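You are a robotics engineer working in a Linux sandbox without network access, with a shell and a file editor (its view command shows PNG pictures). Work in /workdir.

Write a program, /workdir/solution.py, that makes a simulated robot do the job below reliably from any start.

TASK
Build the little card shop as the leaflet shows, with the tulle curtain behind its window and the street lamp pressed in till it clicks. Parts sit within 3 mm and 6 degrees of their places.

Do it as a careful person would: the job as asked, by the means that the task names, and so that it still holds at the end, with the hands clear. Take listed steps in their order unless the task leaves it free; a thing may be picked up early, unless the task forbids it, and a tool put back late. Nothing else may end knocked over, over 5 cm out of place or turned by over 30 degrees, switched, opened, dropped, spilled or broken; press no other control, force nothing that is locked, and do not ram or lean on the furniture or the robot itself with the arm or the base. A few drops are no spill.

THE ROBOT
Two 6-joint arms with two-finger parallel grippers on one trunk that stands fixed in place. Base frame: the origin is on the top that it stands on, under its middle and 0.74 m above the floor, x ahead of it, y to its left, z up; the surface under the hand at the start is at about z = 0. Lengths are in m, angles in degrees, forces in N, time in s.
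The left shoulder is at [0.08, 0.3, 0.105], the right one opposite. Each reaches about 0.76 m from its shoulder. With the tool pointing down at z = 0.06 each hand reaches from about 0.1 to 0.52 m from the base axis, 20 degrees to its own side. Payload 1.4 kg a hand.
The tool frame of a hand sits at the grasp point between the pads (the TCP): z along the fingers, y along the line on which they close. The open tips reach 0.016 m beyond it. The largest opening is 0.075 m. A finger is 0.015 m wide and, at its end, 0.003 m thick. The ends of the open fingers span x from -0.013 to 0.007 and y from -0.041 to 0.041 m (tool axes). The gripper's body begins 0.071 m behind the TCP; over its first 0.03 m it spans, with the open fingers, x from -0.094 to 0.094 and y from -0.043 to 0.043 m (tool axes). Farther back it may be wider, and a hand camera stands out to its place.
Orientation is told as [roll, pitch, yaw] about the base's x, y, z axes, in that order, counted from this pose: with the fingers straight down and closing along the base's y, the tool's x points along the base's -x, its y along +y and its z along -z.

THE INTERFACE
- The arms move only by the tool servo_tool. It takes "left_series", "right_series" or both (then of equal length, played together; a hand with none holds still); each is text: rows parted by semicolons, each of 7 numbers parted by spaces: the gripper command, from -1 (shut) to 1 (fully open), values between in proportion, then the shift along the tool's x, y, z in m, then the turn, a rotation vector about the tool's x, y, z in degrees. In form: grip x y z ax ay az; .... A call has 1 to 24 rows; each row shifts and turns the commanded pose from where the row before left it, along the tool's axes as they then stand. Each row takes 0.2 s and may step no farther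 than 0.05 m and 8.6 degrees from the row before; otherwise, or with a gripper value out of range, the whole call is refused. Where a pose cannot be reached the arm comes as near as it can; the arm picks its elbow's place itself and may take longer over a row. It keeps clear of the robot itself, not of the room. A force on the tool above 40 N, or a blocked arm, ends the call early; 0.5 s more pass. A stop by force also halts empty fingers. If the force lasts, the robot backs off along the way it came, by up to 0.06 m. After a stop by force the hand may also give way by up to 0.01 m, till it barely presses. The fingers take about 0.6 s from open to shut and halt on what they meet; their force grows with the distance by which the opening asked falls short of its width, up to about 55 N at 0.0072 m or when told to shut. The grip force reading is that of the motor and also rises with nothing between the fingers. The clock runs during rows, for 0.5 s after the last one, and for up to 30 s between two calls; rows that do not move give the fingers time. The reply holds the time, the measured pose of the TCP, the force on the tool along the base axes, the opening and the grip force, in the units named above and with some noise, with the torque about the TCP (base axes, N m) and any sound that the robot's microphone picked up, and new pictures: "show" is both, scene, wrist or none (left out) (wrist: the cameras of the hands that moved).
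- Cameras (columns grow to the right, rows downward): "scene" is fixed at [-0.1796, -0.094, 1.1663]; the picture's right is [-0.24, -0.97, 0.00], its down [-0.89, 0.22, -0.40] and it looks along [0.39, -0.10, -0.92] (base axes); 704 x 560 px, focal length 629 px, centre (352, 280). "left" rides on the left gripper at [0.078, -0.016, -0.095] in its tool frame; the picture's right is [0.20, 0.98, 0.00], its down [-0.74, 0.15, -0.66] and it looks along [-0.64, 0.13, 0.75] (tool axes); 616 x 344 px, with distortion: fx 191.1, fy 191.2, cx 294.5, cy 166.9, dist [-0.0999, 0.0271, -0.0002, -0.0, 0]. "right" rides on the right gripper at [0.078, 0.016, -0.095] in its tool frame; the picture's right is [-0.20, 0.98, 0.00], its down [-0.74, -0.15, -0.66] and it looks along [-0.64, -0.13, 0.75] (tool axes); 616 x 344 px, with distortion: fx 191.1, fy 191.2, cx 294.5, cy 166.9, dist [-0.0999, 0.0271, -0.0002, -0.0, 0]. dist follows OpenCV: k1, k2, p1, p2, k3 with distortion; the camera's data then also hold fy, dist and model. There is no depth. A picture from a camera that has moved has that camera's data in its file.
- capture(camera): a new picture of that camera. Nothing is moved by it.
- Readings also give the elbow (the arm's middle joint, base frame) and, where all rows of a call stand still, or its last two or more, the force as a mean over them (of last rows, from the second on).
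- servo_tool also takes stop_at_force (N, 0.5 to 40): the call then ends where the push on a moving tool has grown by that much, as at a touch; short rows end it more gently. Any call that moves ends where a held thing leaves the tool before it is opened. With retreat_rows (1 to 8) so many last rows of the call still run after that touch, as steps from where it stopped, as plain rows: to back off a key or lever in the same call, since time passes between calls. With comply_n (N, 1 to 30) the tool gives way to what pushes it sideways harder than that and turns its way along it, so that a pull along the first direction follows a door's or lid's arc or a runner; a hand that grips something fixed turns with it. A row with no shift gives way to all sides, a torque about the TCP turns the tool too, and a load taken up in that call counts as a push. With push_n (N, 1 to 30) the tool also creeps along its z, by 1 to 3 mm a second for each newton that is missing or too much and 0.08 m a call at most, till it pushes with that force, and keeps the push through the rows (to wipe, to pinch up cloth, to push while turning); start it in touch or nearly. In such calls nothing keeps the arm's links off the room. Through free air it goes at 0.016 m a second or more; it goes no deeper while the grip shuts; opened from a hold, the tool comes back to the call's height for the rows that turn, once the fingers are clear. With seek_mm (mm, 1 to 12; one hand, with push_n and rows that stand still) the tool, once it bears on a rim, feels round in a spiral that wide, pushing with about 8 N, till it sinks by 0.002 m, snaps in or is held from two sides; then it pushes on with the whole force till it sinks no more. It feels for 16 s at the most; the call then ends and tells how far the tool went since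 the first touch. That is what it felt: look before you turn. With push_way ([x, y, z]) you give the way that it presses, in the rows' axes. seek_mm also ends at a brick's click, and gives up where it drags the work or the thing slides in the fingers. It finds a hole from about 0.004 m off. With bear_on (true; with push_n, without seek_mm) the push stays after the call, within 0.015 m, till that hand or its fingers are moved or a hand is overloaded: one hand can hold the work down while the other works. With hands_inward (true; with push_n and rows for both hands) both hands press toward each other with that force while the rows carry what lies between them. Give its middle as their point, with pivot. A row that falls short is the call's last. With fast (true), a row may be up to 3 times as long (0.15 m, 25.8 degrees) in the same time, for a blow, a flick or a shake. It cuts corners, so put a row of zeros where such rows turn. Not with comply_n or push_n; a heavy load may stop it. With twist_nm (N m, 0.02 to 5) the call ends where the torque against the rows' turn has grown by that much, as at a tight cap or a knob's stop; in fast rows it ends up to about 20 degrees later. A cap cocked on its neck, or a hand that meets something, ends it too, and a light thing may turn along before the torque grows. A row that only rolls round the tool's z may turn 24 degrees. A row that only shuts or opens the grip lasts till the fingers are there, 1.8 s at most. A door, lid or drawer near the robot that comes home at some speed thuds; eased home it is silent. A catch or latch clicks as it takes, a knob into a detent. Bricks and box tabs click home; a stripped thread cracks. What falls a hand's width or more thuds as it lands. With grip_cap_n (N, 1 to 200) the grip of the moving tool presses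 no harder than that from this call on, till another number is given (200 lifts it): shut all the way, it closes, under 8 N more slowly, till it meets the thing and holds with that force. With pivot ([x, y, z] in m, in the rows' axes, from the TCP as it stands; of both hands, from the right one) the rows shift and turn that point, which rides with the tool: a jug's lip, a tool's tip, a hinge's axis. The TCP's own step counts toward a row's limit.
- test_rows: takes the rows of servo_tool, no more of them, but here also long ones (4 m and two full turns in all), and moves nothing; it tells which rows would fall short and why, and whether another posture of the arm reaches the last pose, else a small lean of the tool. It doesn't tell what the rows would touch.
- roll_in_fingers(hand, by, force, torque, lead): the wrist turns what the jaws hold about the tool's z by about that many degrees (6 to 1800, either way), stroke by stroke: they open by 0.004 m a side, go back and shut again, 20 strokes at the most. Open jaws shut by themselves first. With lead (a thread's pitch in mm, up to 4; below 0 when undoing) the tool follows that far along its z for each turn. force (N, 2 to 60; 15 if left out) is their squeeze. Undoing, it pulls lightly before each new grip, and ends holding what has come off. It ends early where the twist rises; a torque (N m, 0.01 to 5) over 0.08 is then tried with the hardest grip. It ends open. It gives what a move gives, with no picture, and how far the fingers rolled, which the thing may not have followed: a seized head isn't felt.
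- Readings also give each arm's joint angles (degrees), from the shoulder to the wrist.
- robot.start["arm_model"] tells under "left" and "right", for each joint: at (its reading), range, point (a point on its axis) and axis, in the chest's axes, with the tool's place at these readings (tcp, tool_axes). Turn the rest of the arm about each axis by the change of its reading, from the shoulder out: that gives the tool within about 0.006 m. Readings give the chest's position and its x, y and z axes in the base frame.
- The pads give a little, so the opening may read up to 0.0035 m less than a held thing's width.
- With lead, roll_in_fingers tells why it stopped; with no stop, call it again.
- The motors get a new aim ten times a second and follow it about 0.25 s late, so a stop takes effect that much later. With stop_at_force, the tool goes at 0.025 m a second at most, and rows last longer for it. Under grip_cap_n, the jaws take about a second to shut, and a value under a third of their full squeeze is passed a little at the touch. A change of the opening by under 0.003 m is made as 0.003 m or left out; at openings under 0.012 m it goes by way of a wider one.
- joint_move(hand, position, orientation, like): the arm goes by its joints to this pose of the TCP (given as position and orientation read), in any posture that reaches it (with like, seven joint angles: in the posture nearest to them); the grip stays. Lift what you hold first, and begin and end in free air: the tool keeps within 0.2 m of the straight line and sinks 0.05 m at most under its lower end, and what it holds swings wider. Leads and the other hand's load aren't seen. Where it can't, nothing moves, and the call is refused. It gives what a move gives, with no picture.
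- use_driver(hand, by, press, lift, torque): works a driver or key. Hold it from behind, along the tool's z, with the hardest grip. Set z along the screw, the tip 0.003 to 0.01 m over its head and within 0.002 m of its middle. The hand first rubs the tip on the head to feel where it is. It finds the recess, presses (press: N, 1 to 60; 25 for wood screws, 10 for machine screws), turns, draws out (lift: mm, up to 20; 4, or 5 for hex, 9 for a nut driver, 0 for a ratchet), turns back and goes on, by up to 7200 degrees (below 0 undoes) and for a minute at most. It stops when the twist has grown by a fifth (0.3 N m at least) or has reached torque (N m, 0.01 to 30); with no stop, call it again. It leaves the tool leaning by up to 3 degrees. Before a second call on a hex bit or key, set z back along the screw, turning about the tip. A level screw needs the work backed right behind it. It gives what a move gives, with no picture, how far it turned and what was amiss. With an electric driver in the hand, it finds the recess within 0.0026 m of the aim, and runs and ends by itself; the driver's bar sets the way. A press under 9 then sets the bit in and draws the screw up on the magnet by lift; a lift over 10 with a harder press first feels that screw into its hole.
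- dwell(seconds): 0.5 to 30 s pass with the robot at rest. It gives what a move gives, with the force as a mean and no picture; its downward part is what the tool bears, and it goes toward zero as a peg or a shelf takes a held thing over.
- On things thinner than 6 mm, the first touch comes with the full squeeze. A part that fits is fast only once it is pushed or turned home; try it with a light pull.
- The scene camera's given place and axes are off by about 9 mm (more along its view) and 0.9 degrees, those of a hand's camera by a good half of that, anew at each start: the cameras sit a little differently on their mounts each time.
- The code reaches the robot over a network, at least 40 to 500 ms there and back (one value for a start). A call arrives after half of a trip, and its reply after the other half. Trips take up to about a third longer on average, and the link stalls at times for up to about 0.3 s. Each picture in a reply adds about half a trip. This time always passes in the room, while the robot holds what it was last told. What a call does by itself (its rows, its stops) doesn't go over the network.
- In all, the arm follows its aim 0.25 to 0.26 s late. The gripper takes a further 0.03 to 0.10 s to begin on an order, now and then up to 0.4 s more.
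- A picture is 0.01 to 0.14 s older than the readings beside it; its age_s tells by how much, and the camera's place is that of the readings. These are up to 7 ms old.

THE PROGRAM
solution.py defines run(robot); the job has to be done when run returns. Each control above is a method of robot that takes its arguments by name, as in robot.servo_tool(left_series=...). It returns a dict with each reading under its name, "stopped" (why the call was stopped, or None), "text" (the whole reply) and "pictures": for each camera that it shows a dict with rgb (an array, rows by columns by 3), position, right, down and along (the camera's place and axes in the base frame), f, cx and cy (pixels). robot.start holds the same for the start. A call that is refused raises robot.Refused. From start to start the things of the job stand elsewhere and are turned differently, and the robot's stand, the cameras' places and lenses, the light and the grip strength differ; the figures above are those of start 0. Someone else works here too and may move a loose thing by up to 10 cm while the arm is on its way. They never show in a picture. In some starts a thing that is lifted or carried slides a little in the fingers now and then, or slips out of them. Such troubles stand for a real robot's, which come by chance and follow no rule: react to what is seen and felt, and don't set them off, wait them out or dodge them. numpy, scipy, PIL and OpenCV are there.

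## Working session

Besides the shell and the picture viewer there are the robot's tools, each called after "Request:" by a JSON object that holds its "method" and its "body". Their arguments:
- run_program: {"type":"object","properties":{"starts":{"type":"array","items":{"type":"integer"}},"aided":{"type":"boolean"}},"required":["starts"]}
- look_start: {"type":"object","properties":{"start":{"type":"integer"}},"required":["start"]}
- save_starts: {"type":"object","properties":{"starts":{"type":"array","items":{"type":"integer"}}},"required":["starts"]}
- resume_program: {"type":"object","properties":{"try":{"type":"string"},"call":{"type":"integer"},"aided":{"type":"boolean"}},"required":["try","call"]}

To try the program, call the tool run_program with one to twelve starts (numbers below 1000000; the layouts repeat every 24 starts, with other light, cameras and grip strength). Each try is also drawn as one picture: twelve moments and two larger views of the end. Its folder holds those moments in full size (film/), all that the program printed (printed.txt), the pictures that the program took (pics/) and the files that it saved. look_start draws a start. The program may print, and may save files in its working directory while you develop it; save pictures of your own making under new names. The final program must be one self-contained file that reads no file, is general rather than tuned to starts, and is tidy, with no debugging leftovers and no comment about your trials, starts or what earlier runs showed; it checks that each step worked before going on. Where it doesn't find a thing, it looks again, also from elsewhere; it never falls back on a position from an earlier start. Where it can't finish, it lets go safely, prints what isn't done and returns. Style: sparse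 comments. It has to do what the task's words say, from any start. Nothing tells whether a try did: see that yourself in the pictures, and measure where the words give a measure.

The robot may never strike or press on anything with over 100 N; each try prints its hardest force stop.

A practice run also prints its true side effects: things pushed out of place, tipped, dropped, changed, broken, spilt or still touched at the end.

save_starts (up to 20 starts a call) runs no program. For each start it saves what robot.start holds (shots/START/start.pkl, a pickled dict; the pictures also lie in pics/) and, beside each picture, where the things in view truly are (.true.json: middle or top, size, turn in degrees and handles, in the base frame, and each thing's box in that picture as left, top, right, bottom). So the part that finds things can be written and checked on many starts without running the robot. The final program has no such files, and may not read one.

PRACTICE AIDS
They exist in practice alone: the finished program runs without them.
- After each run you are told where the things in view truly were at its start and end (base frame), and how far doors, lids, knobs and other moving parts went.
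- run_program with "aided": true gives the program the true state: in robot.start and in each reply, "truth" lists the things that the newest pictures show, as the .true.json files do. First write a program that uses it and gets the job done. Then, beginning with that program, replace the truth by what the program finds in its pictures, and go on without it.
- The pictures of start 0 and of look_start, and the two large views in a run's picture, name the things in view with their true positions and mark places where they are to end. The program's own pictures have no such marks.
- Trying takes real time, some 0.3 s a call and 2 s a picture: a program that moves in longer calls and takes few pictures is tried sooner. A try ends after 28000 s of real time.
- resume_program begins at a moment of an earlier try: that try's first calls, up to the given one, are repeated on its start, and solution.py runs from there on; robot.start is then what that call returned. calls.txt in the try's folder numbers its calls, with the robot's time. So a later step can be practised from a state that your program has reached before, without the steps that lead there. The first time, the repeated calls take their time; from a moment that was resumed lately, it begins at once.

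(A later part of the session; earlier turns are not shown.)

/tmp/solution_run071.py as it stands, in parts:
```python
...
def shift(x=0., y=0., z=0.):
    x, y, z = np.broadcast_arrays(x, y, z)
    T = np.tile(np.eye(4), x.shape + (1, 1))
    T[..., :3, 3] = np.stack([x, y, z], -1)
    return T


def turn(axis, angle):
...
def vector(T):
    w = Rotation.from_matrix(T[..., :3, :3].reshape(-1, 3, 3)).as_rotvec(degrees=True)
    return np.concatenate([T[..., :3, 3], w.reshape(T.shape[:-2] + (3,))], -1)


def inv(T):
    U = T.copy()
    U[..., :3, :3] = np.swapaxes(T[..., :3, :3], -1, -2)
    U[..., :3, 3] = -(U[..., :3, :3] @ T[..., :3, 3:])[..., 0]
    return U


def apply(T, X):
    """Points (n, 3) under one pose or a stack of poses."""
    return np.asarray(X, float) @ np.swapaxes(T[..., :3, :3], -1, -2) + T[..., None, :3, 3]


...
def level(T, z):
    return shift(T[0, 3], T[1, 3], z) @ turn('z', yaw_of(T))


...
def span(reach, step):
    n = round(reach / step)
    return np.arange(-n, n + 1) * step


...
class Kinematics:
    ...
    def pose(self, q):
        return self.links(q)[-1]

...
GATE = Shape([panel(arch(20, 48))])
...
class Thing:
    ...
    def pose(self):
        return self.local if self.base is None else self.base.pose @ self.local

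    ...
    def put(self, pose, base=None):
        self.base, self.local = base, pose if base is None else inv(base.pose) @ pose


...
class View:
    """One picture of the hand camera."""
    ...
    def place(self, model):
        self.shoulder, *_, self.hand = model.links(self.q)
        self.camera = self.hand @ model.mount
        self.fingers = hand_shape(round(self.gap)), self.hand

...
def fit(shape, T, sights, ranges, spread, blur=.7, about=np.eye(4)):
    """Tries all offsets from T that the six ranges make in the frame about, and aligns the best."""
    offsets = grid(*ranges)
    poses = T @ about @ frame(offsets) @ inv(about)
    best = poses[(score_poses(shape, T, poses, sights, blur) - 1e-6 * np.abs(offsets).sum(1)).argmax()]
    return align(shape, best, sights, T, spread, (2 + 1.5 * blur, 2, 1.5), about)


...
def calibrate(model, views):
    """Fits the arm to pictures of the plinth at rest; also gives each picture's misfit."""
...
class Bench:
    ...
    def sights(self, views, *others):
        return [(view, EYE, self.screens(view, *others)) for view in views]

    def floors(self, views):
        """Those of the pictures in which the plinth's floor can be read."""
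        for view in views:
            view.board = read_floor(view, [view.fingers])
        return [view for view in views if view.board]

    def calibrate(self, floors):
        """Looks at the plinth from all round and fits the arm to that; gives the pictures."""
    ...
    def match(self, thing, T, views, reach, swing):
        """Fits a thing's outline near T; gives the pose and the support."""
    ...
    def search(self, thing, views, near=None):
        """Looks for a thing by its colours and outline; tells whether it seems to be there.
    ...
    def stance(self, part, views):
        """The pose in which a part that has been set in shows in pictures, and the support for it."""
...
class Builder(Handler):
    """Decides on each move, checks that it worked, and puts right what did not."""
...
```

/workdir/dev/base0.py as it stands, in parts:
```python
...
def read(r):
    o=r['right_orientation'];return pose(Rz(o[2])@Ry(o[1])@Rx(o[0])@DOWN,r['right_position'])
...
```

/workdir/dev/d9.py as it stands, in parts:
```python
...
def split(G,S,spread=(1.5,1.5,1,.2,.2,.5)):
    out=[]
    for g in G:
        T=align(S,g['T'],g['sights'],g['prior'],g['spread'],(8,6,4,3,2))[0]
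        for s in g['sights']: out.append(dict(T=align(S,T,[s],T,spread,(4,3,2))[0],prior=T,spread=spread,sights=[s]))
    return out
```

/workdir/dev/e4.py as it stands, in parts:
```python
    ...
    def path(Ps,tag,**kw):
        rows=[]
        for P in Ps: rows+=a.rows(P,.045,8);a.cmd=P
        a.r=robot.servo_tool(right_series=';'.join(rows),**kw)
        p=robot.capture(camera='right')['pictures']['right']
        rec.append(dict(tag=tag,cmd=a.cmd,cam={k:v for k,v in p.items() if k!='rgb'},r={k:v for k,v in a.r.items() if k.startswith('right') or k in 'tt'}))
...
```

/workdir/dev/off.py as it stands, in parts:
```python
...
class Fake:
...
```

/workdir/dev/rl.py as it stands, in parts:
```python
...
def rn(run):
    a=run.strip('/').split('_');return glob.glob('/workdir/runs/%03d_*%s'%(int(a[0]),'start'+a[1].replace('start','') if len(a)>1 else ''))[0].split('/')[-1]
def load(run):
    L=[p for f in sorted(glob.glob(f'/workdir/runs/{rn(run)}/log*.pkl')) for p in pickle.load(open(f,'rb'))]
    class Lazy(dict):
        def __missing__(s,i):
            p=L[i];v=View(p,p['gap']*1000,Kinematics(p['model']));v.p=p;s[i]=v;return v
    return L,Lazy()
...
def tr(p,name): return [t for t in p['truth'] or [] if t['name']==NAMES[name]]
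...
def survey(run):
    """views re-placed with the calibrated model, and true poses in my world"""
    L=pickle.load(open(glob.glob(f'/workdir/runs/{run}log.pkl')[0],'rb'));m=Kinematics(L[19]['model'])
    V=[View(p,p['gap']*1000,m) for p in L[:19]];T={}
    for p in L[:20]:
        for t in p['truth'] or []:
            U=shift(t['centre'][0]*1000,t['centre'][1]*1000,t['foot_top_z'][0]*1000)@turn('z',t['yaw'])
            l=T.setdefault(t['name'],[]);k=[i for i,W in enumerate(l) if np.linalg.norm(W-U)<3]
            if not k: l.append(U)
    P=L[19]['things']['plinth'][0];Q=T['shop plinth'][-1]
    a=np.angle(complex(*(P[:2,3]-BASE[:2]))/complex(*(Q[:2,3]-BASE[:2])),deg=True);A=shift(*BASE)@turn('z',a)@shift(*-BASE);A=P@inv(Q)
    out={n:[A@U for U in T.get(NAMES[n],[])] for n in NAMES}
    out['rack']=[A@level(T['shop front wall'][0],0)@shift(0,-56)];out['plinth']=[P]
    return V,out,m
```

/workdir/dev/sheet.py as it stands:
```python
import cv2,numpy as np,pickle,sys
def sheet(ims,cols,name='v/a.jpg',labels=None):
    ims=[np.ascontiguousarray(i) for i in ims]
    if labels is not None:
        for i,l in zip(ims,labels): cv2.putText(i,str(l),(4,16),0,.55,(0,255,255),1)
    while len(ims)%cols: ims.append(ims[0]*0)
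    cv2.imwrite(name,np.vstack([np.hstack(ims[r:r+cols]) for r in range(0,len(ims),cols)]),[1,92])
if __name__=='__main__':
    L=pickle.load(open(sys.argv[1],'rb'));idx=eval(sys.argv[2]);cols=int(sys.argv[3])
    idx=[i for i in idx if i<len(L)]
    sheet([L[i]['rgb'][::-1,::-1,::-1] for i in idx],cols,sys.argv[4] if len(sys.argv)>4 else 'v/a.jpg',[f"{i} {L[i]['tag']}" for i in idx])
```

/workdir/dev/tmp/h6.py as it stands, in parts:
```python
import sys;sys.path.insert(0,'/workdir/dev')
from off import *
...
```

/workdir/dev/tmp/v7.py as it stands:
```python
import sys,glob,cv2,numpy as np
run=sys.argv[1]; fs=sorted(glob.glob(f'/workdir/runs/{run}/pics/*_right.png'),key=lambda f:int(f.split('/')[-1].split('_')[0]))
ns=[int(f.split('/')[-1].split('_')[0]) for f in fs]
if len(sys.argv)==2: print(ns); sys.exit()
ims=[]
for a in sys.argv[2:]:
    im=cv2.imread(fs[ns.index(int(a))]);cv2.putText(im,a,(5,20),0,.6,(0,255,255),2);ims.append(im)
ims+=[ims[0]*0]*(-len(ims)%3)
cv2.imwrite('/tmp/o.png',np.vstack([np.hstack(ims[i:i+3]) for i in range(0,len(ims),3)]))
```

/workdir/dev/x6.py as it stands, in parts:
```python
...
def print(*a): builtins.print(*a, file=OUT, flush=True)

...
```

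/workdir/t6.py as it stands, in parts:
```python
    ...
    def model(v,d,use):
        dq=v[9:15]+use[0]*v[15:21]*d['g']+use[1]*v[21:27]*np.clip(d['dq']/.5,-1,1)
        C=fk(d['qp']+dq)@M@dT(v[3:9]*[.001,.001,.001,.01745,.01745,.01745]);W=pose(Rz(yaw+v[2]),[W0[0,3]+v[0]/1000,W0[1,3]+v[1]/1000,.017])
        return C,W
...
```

View /tmp/o.png

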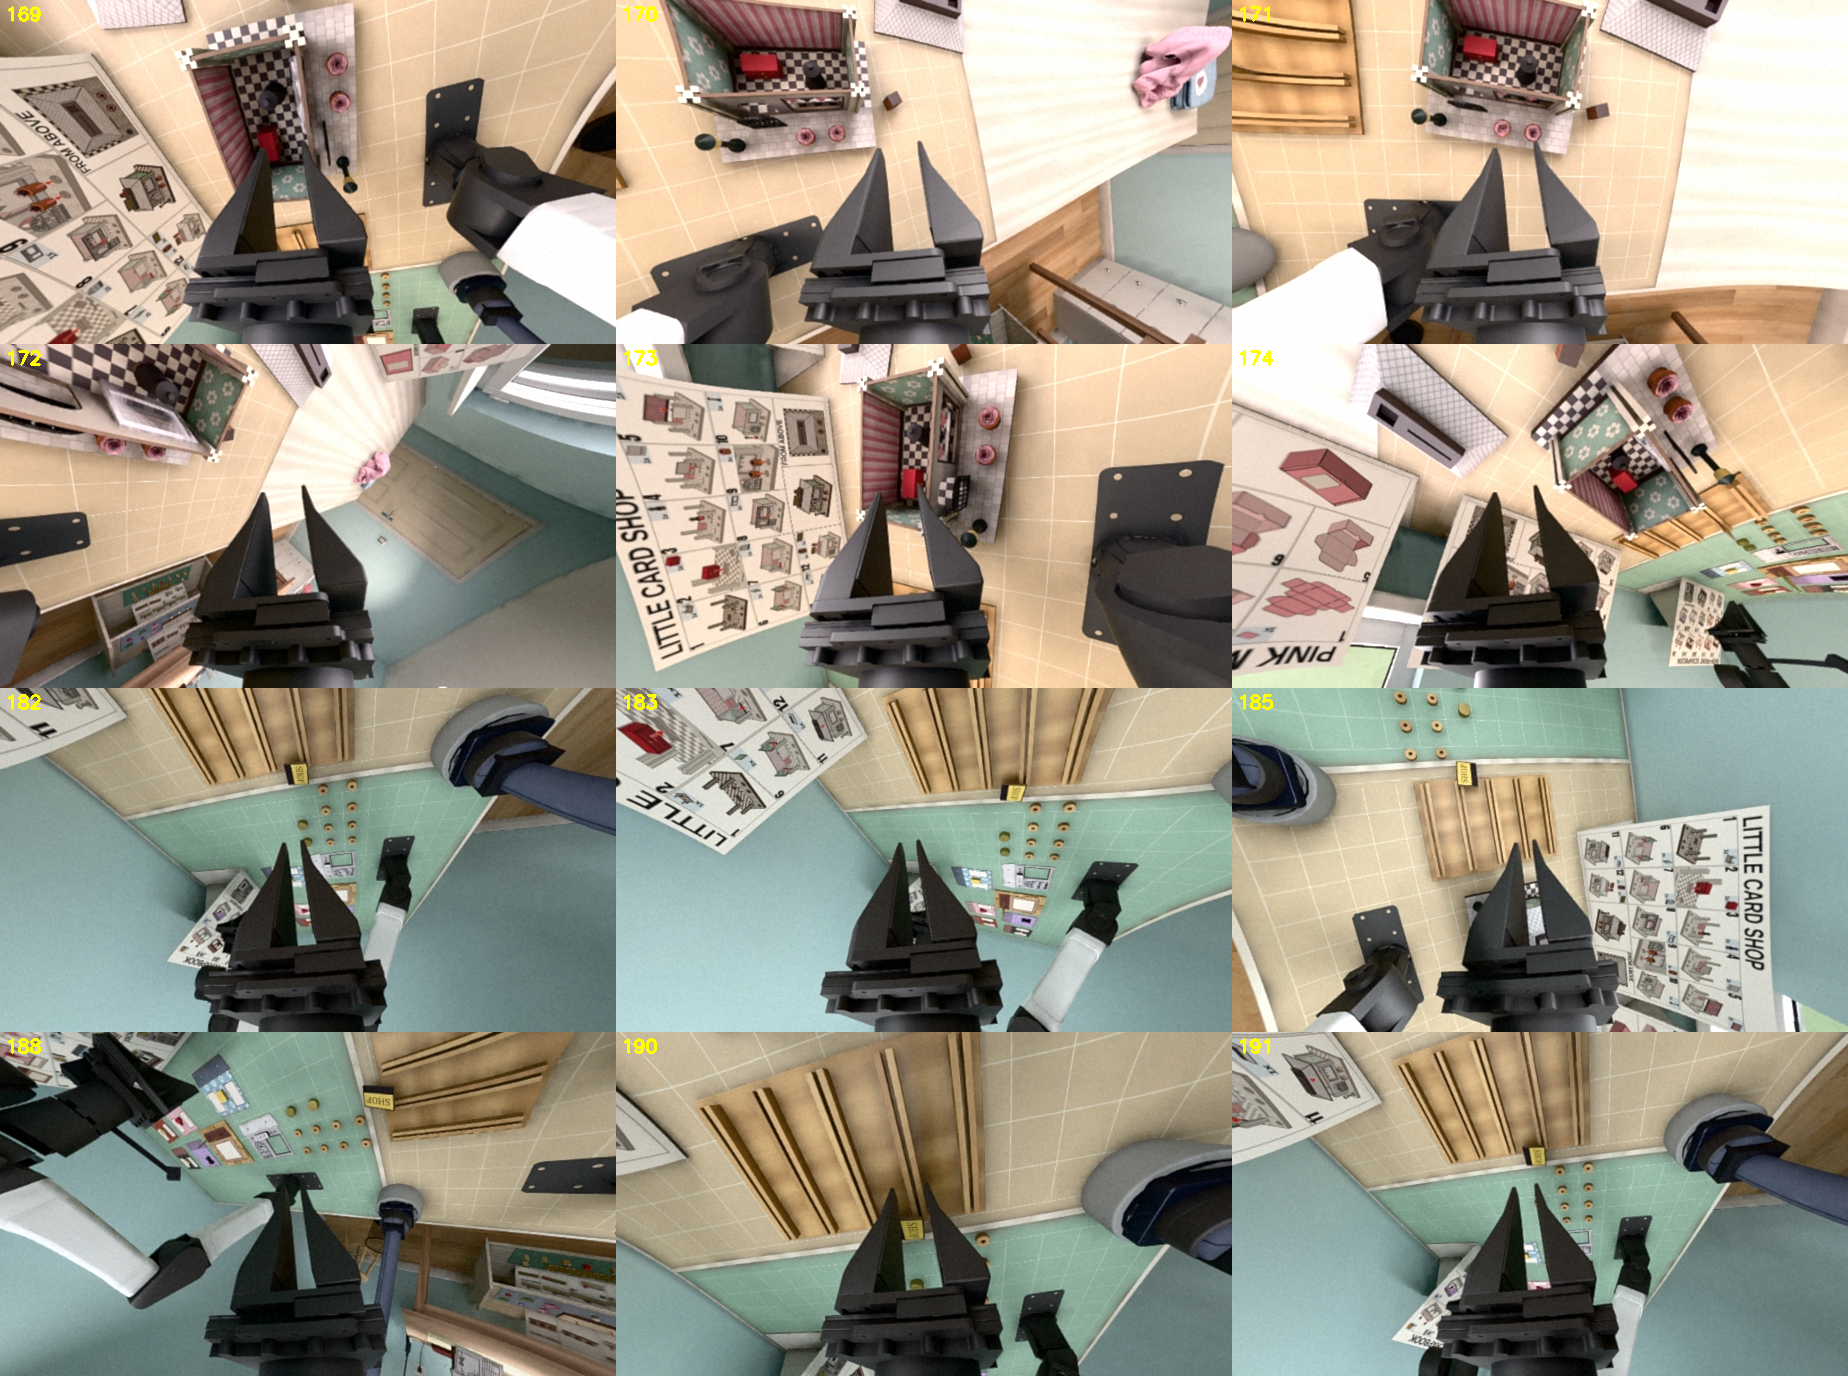

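```bash
cd /workdir && cat > dev/tmp/s2.py <<'E'
import re,glob,numpy as np
rows=[]
for f in sorted(glob.glob('/workdir/runs/0[5-9]*/dev.txt')):
    run=f.split('/')[-2]
    if int(run[:3])<60: continue
    wall=False;prev=None;fresh=False
    for l in open(f):
        if l.startswith(' examine front wall') and 'TRUE' in l: wall=True
        if l.startswith('== front wall'): wall=False
        if l.startswith('== '): fresh=l.startswith('== curtain')
        m=re.match(r' examine curtain ([\d.]+) \[(.*?)\] TRUE \[(.*?)\] tilt (\d+) pic (\d+) (\d+)',l)
        if m:
            o=np.array(m[2].split(),float);t=np.array(m[3].split(),float)
            sway=np.degrees((o[1]-78*np.sin(np.radians(o[3])))/78)
            rows.append((run,'wall' if wall else 'fresh' if fresh else 'later',float(m[1]),sway,o[3],int(m[4]),t[1],int(m[5]),int(m[6])))
for kind in('fresh','later','wall'):
    R=[r for r in rows if r[1]==kind];z=np.array([abs(r[3]) for r in R if r[5]<=1]);zt=np.array([abs(r[4]) for r in R if r[5]<=1])
    print(kind,len(R),'upright',len(z),'sway pct',np.percentile(z,[50,90,97,100]).round(1),'tilt pct',np.percentile(zt,[50,90,97,100]).round(1))
    for i,r in enumerate(rows):
        if r[1]==kind and (1<r[5]<10 or r[5]>=10 and abs(r[3])<7 or r[5]<=1 and (abs(r[3])>1.4 or abs(r[4])>2.3)):
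            nx=rows[i+1] if i+1<len(rows) and rows[i+1][0]==r[0] else None
            print('   ',r[0],'sup %.2f sway %.1f tilt %.1f true %d y %.1f pic %d n %d'%r[2:],'next',nx and (nx[1],nx[5]))
    print('   toppled',sum(r[5]>=10 for r in R))
E
python dev/tmp/s2.py
```

```text
fresh 141 upright 75 sway pct [0.6 1.3 1.8 2.5] tilt pct [0.7 1.6 1.8 2.5]
    060_start78 sup 0.59 sway 1.8 tilt -1.0 true 1 y -1.0 pic 65 n 3 next ('later', 0)
    060_start79 sup 0.60 sway -4.8 tilt 3.8 true 5 y 2.9 pic 69 n 7 next ('fresh', 11)
    060_start80 sup 0.55 sway -2.5 tilt 1.6 true 1 y 0.7 pic 79 n 3 next ('later', 0)
    063_start14 sup 0.62 sway 1.9 tilt -1.8 true 1 y 1.0 pic 198 n 3 next ('later', 0)
    063_start16 sup 0.54 sway 1.5 tilt -1.7 true 1 y 0.7 pic 192 n 3 next ('wall', 0)
    064_start85 sup 0.72 sway -4.0 tilt 4.7 true 4 y -2.0 pic 129 n 7 next ('fresh', 1)
    064_start88 sup 0.61 sway -5.0 tilt 3.6 true 4 y 1.9 pic 75 n 7 next ('fresh', 11)
    064_start88 sup 0.63 sway 2.9 tilt -2.5 true 3 y -2.0 pic 93 n 3 next ('later', 4)
    064_start88 sup 0.61 sway 2.3 tilt -2.7 true 3 y -1.5 pic 190 n 7 next ('fresh', 3)
    064_start88 sup 0.60 sway 2.3 tilt -0.7 true 3 y -1.5 pic 192 n 2 next None
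    064_start90 sup 0.61 sway -3.7 tilt 3.3 true 4 y 1.9 pic 132 n 7 next ('fresh', 11)
    065_start100 sup 0.55 sway -4.1 tilt 2.0 true 4 y -2.3 pic 69 n 7 next ('later', 11)
    065_start101 sup 0.61 sway 1.8 tilt -2.9 true 2 y -0.8 pic 69 n 7 next ('fresh', 0)
    065_start102 sup 0.63 sway 1.7 tilt -1.9 true 1 y -0.5 pic 81 n 7 next ('later', 0)
    066_start106 sup 0.57 sway -4.3 tilt 2.9 true 4 y 1.9 pic 80 n 7 next ('fresh', 2)
    066_start106 sup 0.61 sway 1.8 tilt -1.7 true 2 y -0.8 pic 91 n 7 next ('later', 11)
    067_start113 sup 0.57 sway -1.6 tilt 2.5 true 1 y 0.1 pic 69 n 7 next ('later', 0)
    068_start120 sup 0.56 sway 2.7 tilt -2.3 true 3 y -2.0 pic 113 n 7 next ('fresh', 5)
    068_start120 sup 0.56 sway -4.8 tilt 5.2 true 5 y 3.1 pic 124 n 7 next ('fresh', 11)
    068_start123 sup 0.56 sway 1.9 tilt -1.9 true 2 y -0.8 pic 65 n 3 next ('later', 11)
    068_start125 sup 0.61 sway 3.6 tilt -5.1 true 4 y -2.3 pic 77 n 7 next ('fresh', 11)
    068_start142 sup 0.49 sway 3.0 tilt -2.9 true 3 y -1.6 pic 91 n 7 next ('fresh', 0)
    072_start145 sup 0.56 sway -3.7 tilt 4.7 true 4 y 2.1 pic 70 n 7 next ('fresh', 0)
   toppled 49
later 67 upright 56 sway pct [0.2 0.8 1.1 1.3] tilt pct [0.7 1.3 1.8 2.1]
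    064_start88 sup 0.52 sway 4.5 tilt -2.7 true 4 y -2.9 pic 137 n 6 next ('later', 11)
    072_start146 sup 0.62 sway 1.6 tilt -3.0 true 2 y -1.5 pic 121 n 6 next ('wall', 9)
   toppled 9
wall 68 upright 66 sway pct [0.3 0.9 1.6 2.7] tilt pct [0.8 1.4 1.6 1.7]
    060_start80 sup 0.73 sway -1.8 tilt 0.9 true 0 y -0.3 pic 158 n 2 next None
    063_start15 sup 0.71 sway -1.6 tilt 1.0 true 0 y 0.3 pic 232 n 2 next ('wall', 0)
    066_start104 sup 0.76 sway -2.7 tilt 1.7 true 0 y -0.2 pic 147 n 2 next None
    066_start111 sup 0.53 sway -1.4 tilt 0.9 true 0 y -0.2 pic 154 n 2 next None
    072_start146 sup 0.46 sway 6.2 tilt -4.3 true 9 y -5.5 pic 175 n 6 next None
   toppled 1
```

```bash
cd /workdir && n=0; for d in runs/0[4-7][0-9]_start*; do f=$d/dev.txt; [ -f $f ] || f=$d/printed.txt; c=$(wc -l < $d/calls.txt); [ $c -gt 300 ] && n=$((n+1)); grep -H -E "^Trouble.*left the tool" $f | sed -E 's/runs\/([^/]*)\/[^:]*:Trouble with the ([a-z ]*):.*/\1 \2/' | tr '\n' ';' | sed "s/\$/ -> $(grep -E '^(The shop is|Stopping)' $f | cut -c1-60)\n/"; done; echo tries $n
```

```text
043_start36 lamp; -> Stopping: the chimney could not be set in.
047_start34 left pot; -> The shop is built.
049_start46 lamp; -> Stopping: the lamp could not be set in.
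049_start59 lamp; -> Stopping: the lamp could not be set in.
050_start51 counter; -> Stopping: the counter could not be set in.
052_start53 dress form; -> The shop is built.
054_start57 front wall; -> Stopping: the front wall could not be set in.
054_start63 rear wall; -> Stopping: the rear wall could not be set in.
055_start57 roof; -> The shop is built.
056_start66 dress form; -> Stopping: the front wall could not be set in.
057_start68 dress form; -> Stopping: the dress form could not be set in.
057_start73 sign; -> Stopping: the sign could not be set in.
059_start11 sign; -> Stopping: the sign could not be set in.
059_start12 left pot; -> Stopping: the roof could not be set in.
059_start7 lamp; -> The shop is built.
059_start8 left pot; -> The shop is built.
059_start9 right pot; -> The shop is built.
063_start16 dress form;063_start16 chimney; -> The shop is built.
064_start88 front wall; -> Stopping: the front wall could not be set in.
065_start101 sign; -> The shop is built.
067_start118 roof; -> The shop is built.
071_start138 dress form;071_start138 dress form; -> The shop is built.
071_start139 gate; -> Stopping: the gate could not be set in.
072_start138 sign; -> Stopping: the sign could not be set in.
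tries 145bash: runs/064_start91/calls.txt: No such file or directory
bash: [: -gt: unary operator expected
bash: runs/064_start95/calls.txt: No such file or directory
bash: [: -gt: unary operator expected
```

```bash
cd /workdir && cat > dev/tmp/s3.py <<'E'
import sys;sys.path.insert(0,'/workdir/dev')
from rl import *
import re
ims=[]
for run,name in [('54_57','front wall'),('54_63','rear wall'),('64_88','front wall'),('57_73','sign'),('59_11','sign'),('65_101','sign'),('72_138','sign')]:
    d=rn(run);txt=open(f'/workdir/runs/{d}/dev.txt').read()
    m=re.search(r'Trouble with the %s:.*left the tool.*\n recover (\d+) (\d+)'%name,txt)
    try: L,V=load(run)
    except Exception as e: print(run,e);continue
    if not L: print(run,'no log');continue
    i=int(m[2]);print(run,name,i,len(L))
    got=[k for k in range(i,min(i+12,len(L))) if tr(L[k],name)]
    for k in got[:1]:
        t=tr(L[k],name)[0];print('   ',k,{a:t[a] for a in ('centre','yaw','tilt','foot_top_z')})
    def area(k):
        b=tr(L[k],name)[0].get('box') or tr(L[k],name)[0].get('boxes',{}).get('right');return 0 if not b else (b[2]-b[0])*(b[3]-b[1])
    for k in sorted(got,key=area)[-1:]:
        im=np.ascontiguousarray(V[k].rgb[...,::-1].astype(np.uint8));cv2.putText(im,f'{run} {name} {k}',(5,20),0,.6,(0,255,255),2);ims.append(im)
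ims+=[ims[0]*0]*(-len(ims)%3)
cv2.imwrite('/tmp/o.png',np.vstack([np.hstack(ims[i:i+3]) for i in range(0,len(ims),3)]))
E
python dev/tmp/s3.py
```

```text
54_57 front wall 209 238
    209 {'centre': [0.405, -0.175, 0.02], 'yaw': -84.0, 'tilt': 90, 'foot_top_z': [0.018, 0.021]}
54_63 rear wall 79 88
    79 {'centre': [0.407, -0.185, 0.048], 'yaw': -89.0, 'tilt': 2, 'foot_top_z': [0.006, 0.09]}
64_88 front wall 202 406
    202 {'centre': [0.183, -0.064, 0.017], 'yaw': 85.0, 'tilt': 111, 'foot_top_z': [0.0, 0.034]}
57_73 sign 163 214
    163 {'centre': [0.241, -0.042, 0.002], 'yaw': 120.0, 'tilt': 90, 'foot_top_z': [0.0, 0.003]}
59_11 sign 273 316
    273 {'centre': [0.265, -0.096, 0.013], 'yaw': -108.0, 'tilt': 93, 'foot_top_z': [0.0, 0.026]}
65_101 sign 196 213
    196 {'centre': [0.291, -0.275, 0.149], 'yaw': -86.0, 'tilt': 4, 'foot_top_z': [0.131, 0.167]}
72_138 sign 182 264
    182 {'centre': [0.255, 0.004, 0.013], 'yaw': -98.0, 'tilt': 90, 'foot_top_z': [0.0, 0.027]}
```

View /tmp/o.png

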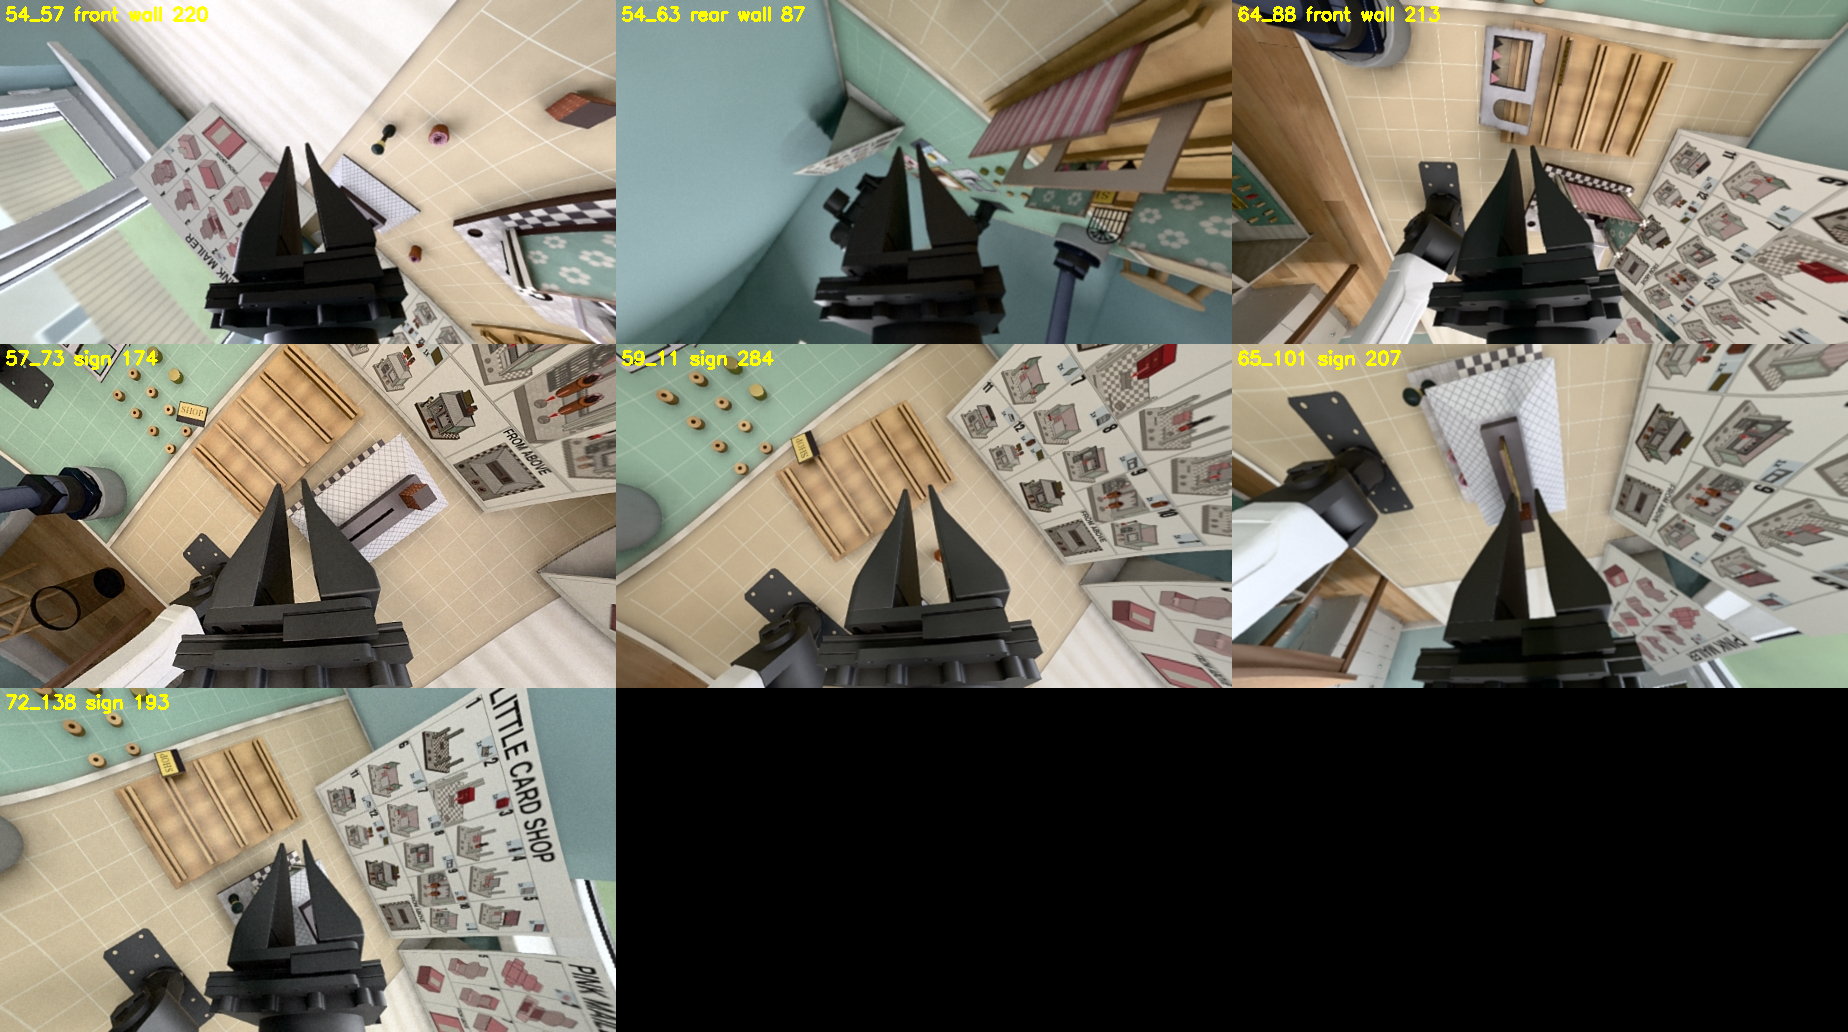

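```bash
cd /workdir && cat dev/lib.py | head -40; cat dev/inj.sh; cat > dev/fin.py <<'E'
"""offline views and a builder from a final-style run's pictures"""
from off import *
import json
def pics(run):
    out={}
    for f in glob.glob(f'/workdir/runs/{run}/pics/*_right.png'):
        out[int(f.split('/')[-1].split('_')[0])]=f
    return dict(sorted(out.items()))
def view(f,gap,model):
    p=json.load(open(f[:-3]+'json'));p['rgb']=cv2.imread(f)[...,::-1];return View(p,gap,model)
def calibrated(run,first=1,last=20):
    P=pics(run);b=Builder(Fake());V=[view(f,10,b.arm.model) for f in list(P.values())[first:last]]
    fl=b.floors(V);m,e=calibrate(b.arm.model,fl);b.arm.model=m;b.margin=14
    for v in V: v.place(m)
    b.plinth.put(level(fl[-1].camera@fl[-1].board[0],0));b.by={t.name:t for t in b.parts}
    return b,P,V,e
E
cat > dev/tmp/j1.py <<'E'
import sys;sys.path.insert(0,'/workdir/dev')
from fin import *
b,P,V,e=calibrated('071_start139');print(e.round(1),vector(b.plinth.pose))
for t in sorted([b.rack]+[p for p in b.parts if not p.slot],key=lambda t:-t.shape.high[0]): print(t.name,b.search(t,V),vector(t.pose)[[0,1,5]].round())
for p in b.parts[:7]: p.base,p.local,p.seated=p.home.host,p.home.local,True
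pickle.dump(dict(model=b.arm.model.values,things={t.name:(t.base and t.base.name,t.local) for t in [b.plinth,b.rack]+b.parts}),open('/tmp/s139.pkl','wb'))
g=b.by['gate']
W=[view(P[n],11,b.arm.model) for n in (367,370,373,375,378,382,384,387,389,391)]
S=b.sights(W,g)
best=[]
for a in range(-70,71,10):
  for l in (-8,0,8):
    T=g.pose@shift(z=4)@turn('x',l)@shift(np.sign(a)*15,0,-4)@turn('y',a)@shift(-np.sign(a)*20)
    T,s=fit(GATE,T,S,(span(8,2),0,span(6,2),span(4,2),span(5,2.5),0),(9,2,9,9,9,2),1.)
    best.append((s,a,l,vector(inv(g.pose)@T).round(1),apply(inv(g.pose)@T,[(-20,0,0),(20,0,0),(0,0,68)]).round(1).tolist()))
for x in sorted(best,key=lambda x:-x[0])[:6]: print(x)
print(b.stance(g,W[:7])[1],vector(inv(g.pose)@b.stance(g,W[:7])[0]).round(1))
E
python dev/tmp/j1.py
```

```text
import sys,pickle,glob,time
sys.path.insert(0,'/workdir/dev')
for _f in sorted(glob.glob('/workdir/src/[a-y]_*.py')): exec(compile(open(_f).read(),_f,'exec'))
np.set_printoptions(precision=2,suppress=True,linewidth=190)
from sheet import sheet
def zoom(v,uv,S=5,pad=15,size=None,pts=(),gam=.75,flip=True):
    lo=np.floor(uv.min(0)-pad).astype(int);hi=np.ceil(uv.max(0)+pad).astype(int)
    if size: c=(lo+hi)/2;S=min(size[0]/(hi[0]-lo[0]),size[1]/(hi[1]-lo[1]));lo=c-np.array(size)/S/2;wh=size
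    else: wh=tuple(((hi-lo)*S).astype(int))
    A=np.array([[S,0,-lo[0]*S],[0,S,-lo[1]*S]],float)
    if flip: A=-A;A[:,2]+=np.array(wh)-1
    im=cv2.warpAffine((255*(v.rgb[...,::-1]/255)**gam).astype(np.uint8),A,tuple(int(x) for x in wh),flags=cv2.INTER_CUBIC)
    for P,col in pts:
        for p in P@A[:,:2].T+A[:,2]: cv2.circle(im,tuple((p*16).astype(int).tolist()),12,col,-1,cv2.LINE_AA,4)
    return im
def param_fit(build,x,sig,groups,reaches=(4,2.5,2,1.5,1.5),h=.05):
    """build(x)->Shape ; groups: list of dict(T,prior,spread,sights). joint fit of shape params and poses"""
    x=np.array(x,float)+np.random.default_rng(0).uniform(.002,.01,len(x));x0=x.copy();n=len(x);N=n+6*len(groups);sig=np.array(sig,float)
    for reach in reaches:
        S=build(x);JJ=[];OO=[]
        dP=[]
        for i in range(n):
            # same sampling for the nudged shape
            S2=build(x+1e-5*np.eye(n)[i]);dP.append((S2.points-S.points)/1e-5 if S2.points.shape==S.points.shape else (S.points-build(x-1e-5*np.eye(n)[i]).points)/1e-5)
        dP=np.array(dP);tree=cKDTree(S.points)
        for g,G in enumerate(groups):
            for view,car,scr in G['sights']:
                T=car@G['T'];p,al=view.outline(S,T,scr)
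                if not len(p): continue
                uv,nr,ln=view.project_edges(T,p,al);off,c=view.find_edges(uv,nr,reach);k=tree.query(p)[1];A=inv(view.camera)@T
                J=np.zeros((len(p),N));J[:,:n]=((view.pixel(apply(A,p+h*dP[:,k]))-uv)*nr).sum(-1).T/h
                J[:,n+6*g:n+6*g+6]=((view.pixel(apply(A@frame(h*np.eye(6)),p))-uv)*nr).sum(-1).T/h
                JJ.append(J);OO.append(np.c_[off,c*ln,ln])
        J=np.vstack(JJ);off,w0,ln=np.vstack(OO).T
        s=np.concatenate([sig]+[G['spread'] for G in groups]);d=np.concatenate([x-x0]+[vector(inv(G['prior'])@G['T']) for G in groups]);st=np.zeros(N)
        for sc in np.array([1,.6,.4,.3,.3])*reach:
            w=w0/(1+((off-J@st)/sc)**2)**2;H=J.T*w@J+np.diag(1/s**2);st=np.linalg.solve(H,J.T*w@off-d/s**2)
        x=x+st[:n]
        for g,G in enumerate(groups): G['T']=G['T']@frame(st[n+6*g:n+6*g+6])
    print('support %.2f'%((w0*(np.abs(off-J@st)<.7)).sum()/ln.sum()),'x',x,'\n   sd',np.sqrt(np.diag(np.linalg.inv(H)))[:n])
for f in runs/$1_*/dev.txt; do echo -n $f; grep -E "^DROP|^FOUND|GIVE UP|^Trouble|^Stopping|^The " $f | grep -v ": dropped" | sed 's/Trouble with the //; s/stopped in row.*(right hand): //' | cut -c1-50 | uniq -c | awk '{$1=($1>1?"x"$1:"");printf "%s |",$0}' | sed 's/ DROP/\n  /g; s/FOUND //g' | cut -c1-400; echo; done
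[1.2 1.2 0.5 0.8 0.7 1.2 0.8 1.7 1.1 1.  1.2 1. ] [ 263.73 -396.48    0.     -0.     -0.    -95.07]
rack True [ 331. -183.  -90.]
roof True [ 381. -714. -113.]
counter True [  83. -640.    1.]
dress form True [ 356. -541.    0.]
left pot True [ 223. -598.   -0.]
right pot True [  80. -448.   -0.]
lamp True [ 251. -759.   -0.]
chimney True [ 403. -532.  -17.]
(np.float64(0.5168463402865235), -70, 0, array([ -3.7,   0.5,  23.1,  -1. , -82.1,  -0. ]), [[-6.5, 0.3, 3.2], [-1.0, 0.7, 42.9], [-71.1, 1.4, 32.3]])
(np.float64(0.44157088857111965), -60, 0, array([ -4.8,   0.7,  17.7,  -0.8, -75.3,   0.1]), [[-9.8, 0.5, -1.7], [0.3, 0.9, 37.0], [-70.6, 1.4, 34.9]])
(np.float64(0.3745106840169806), -30, 0, array([ -2.2,   0.4,  -1.1,   2.8, -32.6,  -2. ]), [[-19.0, 1.3, -11.8], [14.7, -0.5, 9.7], [-38.9, -2.1, 56.1]])
(np.float64(0.3692835151018548), -30, 8, array([ -1.3,   0.3,  -0.2,   2.8, -34.3,  -2.4]), [[-17.9, 1.4, -11.5], [15.2, -0.7, 11.0], [-39.7, -2.0, 55.9]])
(np.float64(0.36175026972474916), -10, 8, array([ -2.5,   0.6,  -3.6,   3.3, -13.2,  -1.7]), [[-22.0, 1.3, -8.2], [16.9, -0.1, 0.9], [-18.1, -3.0, 62.5]])
(np.float64(0.3573238038822009), -40, 8, array([ -1.5,   1.8,   5.9,   4.9, -45.3,  -5.6]), [[-15.5, 4.2, -8.2], [12.4, -0.6, 20.0], [-50.0, -0.8, 53.5]])
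0.33127871859361957 [-0.7 -0.1  0.2 -0.4 -0.2  0.5]
```

```bash
cd /workdir && cat > dev/tmp/s4.py <<'E'
import re,glob,numpy as np,collections
D=collections.defaultdict(list)
for f in sorted(glob.glob('/workdir/runs/0[5-9]*/dev.txt')):
    run=f.split('/')[-2]
    if int(run[:3])<59: continue
    for l in open(f):
        m=re.match(r' examine ([a-z ]+) ([\d.]+) \[(.*?)\] (TRUE \[(.*?)\] tilt (\d+))? pic (\d+) (\d+)',l)
        if m:
            ok='rack' if not m[4] else 'in' if np.abs(np.array(m[5].split(),float)[:3]).max()<8 else 'away'
            D[m[1],ok].append((float(m[2]),run[1:].replace('start',''),m[7]))
for k in sorted(D): print(k,len(D[k]),sorted(D[k])[:4] if k[1]!='away' else sorted(D[k])[-4:])
E
python dev/tmp/s4.py; sed -n '100,330p' runs/071_start135/calls.txt | awk '{k=substr($4,1,3); if(k!=p){printf " %s:%s:%s", $1,$2,k}; p=k}' | cut -c1-1500; python dev/tmp/v7.py 071_start135 | cut -c1-700
```

```text
('chimney', 'in') 65 [(0.45, '60_76', '166'), (0.45, '64_93', '185'), (0.46, '64_94', '233'), (0.46, '66_106', '207')]
('counter', 'in') 67 [(0.17, '63_14', '49'), (0.22, '59_8', '49'), (0.5, '72_144', '56'), (0.53, '66_110', '47')]
('curtain', 'in') 305 [(0.44, '68_142', '98'), (0.46, '60_80', '72'), (0.46, '64_88', '86'), (0.46, '72_146', '175')]
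('curtain', 'rack') 2 [(0.61, '64_90', '107'), (0.73, '64_90', '85')]
('dress form', 'away') 1 [(0.27, '59_11', '69')]
('dress form', 'in') 63 [(0.44, '64_90', '63'), (0.45, '60_77', '55'), (0.45, '60_82', '62'), (0.46, '72_145', '56')]
('front wall', 'in') 69 [(0.46, '60_76', '121'), (0.46, '64_90', '212'), (0.49, '65_98', '125'), (0.52, '67_117', '137')]
('front wall', 'rack') 11 [(0.24, '64_88', '209'), (0.46, '64_88', '171'), (0.49, '60_79', '183'), (0.51, '64_93', '128')]
('gate', 'in') 234 [(0.32, '65_100', '178'), (0.37, '68_166', '169'), (0.39, '60_76', '109'), (0.4, '64_90', '200')]
('gate', 'rack') 1 [(0.46, '60_77', '128')]
('lamp', 'in') 1 [(0.83, '63_15', '216')]
('left pot', 'in') 69 [(0.17, '67_118', '192'), (0.29, '59_12', '181'), (0.29, '59_9', '146'), (0.31, '72_144', '147')]
('left wall', 'in') 68 [(0.43, '67_117', '92'), (0.44, '67_112', '81'), (0.45, '64_88', '109'), (0.48, '63_16', '139')]
('rear wall', 'in') 68 [(0.43, '64_85', '73'), (0.5, '60_83', '87'), (0.5, '64_90', '169'), (0.51, '72_145', '85')]
('right pot', 'in') 68 [(0.27, '64_94', '171'), (0.45, '65_100', '161'), (0.48, '64_84', '140'), (0.48, '65_102', '148')]
('right wall', 'in') 68 [(0.44, '60_79', '111'), (0.48, '64_90', '186'), (0.49, '68_125', '130'), (0.5, '67_112', '90')]
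('right wall', 'rack') 1 [(0.51, '63_16', '156')]
('roof', 'in') 67 [(0.63, '64_93', '177'), (0.66, '64_90', '255'), (0.7, '72_145', '175'), (0.71, '67_117', '178')]
('sign', 'in') 76 [(0.4, '65_102', '219'), (0.43, '64_85', '212'), (0.44, '66_109', '171'), (0.46, '60_76', '180')]
('sign', 'rack') 15 [(0.35, '72_138', '207'), (0.37, '72_138', '198'), (0.38, '59_11', '280'), (0.4, '59_11', '289')]
 100:238.2:ser 101:238.4:tes 170:267.6:ser 172:271.3:cap 173:273.3:ser 174:273.4:cap 175:275.8:ser 182:281.9:cap 183:283.3:ser 185:286.0:cap 186:287.2:ser 188:291.2:cap 189:293.8:ser 190:294.0:cap 191:295.1:ser 195:299.6:joi 196:300.6:ser 199:308.1:cap 200:311.0:ser 201:311.2:cap 202:312.9:ser 207:318.9:joi 208:320.6:ser 209:320.8:tes 278:345.9:ser 280:347.5:cap 281:349.5:ser 282:349.7:cap 283:352.3:ser 288:356.1:cap 289:357.4:ser 291:359.8:cap 292:365.5:ser 293:365.6:cap 294:368.2:ser 295:368.4:cap 296:369.5:ser 299:371.4:cap 300:373.3:ser 330:411.7:cap
[0, 4, 7, 10, 12, 15, 17, 20, 22, 24, 27, 29, 32, 34, 37, 41, 43, 46, 49, 51, 54, 57, 61, 64, 68, 74, 76, 82, 84, 90, 92, 98, 100, 105, 107, 112, 115, 120, 122, 126, 203, 205, 213, 217, 220, 222, 232, 234, 315, 317, 323, 327, 329, 331, 335, 368, 372, 412, 414, 495, 497, 506, 509, 511, 513, 517, 556, 592, 636, 681, 728, 734, 736, 744, 747, 751, 753, 757, 770, 779, 781, 785, 788, 790, 792, 796, 810, 813, 816, 822, 824, 831, 834, 837, 839, 843, 862, 868, 870, 876, 879, 883, 885, 889, 905, 912, 914, 920, 923, 926, 928, 932, 952, 960, 962, 966, 969, 971, 973, 977, 997, 999, 1002, 1004, 1008, 1010, 1013, 1015, 1017, 1024, 1027, 1029, 1031, 1035, 1051, 1055, 1057, 1063, 1066, 1069, 1071, 1076, 1089
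```

```bash
cd /workdir && python dev/tmp/v7.py 071_start135 329 331 335 368 372 412 511 513 517 556 728 734; sed -n '290,700p' runs/071_start135/calls.txt | awk '{k=substr($4,1,3); if(k!=p){printf " %s:%s:%s", $1,$2,k}; p=k}' | cut -c1-1500
```

```text
 290:359.6:ser 291:359.8:cap 292:365.5:ser 293:365.6:cap 294:368.2:ser 295:368.4:cap 296:369.5:ser 299:371.4:cap 300:373.3:ser 330:411.7:cap 331:412.7:ser 334:414.6:cap 335:416.5:ser 368:461.5:joi 369:467.1:ser 371:470.7:cap 372:473.4:ser 373:473.6:cap 374:475.3:ser 379:481.1:joi 380:482.8:ser 381:482.9:tes 450:507.5:ser 453:514.7:cap 454:516.7:ser 455:516.9:cap 456:519.1:ser 463:524.8:cap 464:526.0:ser 466:528.5:cap 467:531.2:ser 468:531.4:cap 469:533.9:ser 470:534.1:cap 471:535.2:ser 474:537.1:cap 475:539.0:ser 511:580.9:cap 512:582.8:ser 546:625.0:cap 547:626.5:ser 589:679.3:cap 590:680.8:ser 632:733.1:cap 633:734.6:ser 676:791.8:joi 678:793.0:cap 679:795.2:ser 680:795.3:tes 681:796.7:ser 683:800.8:cap 684:802.4:ser 685:802.5:cap 686:805.5:ser 693:811.1:cap 694:812.4:ser 696:814.8:cap 697:816.0:ser 700:823.8:cap
```

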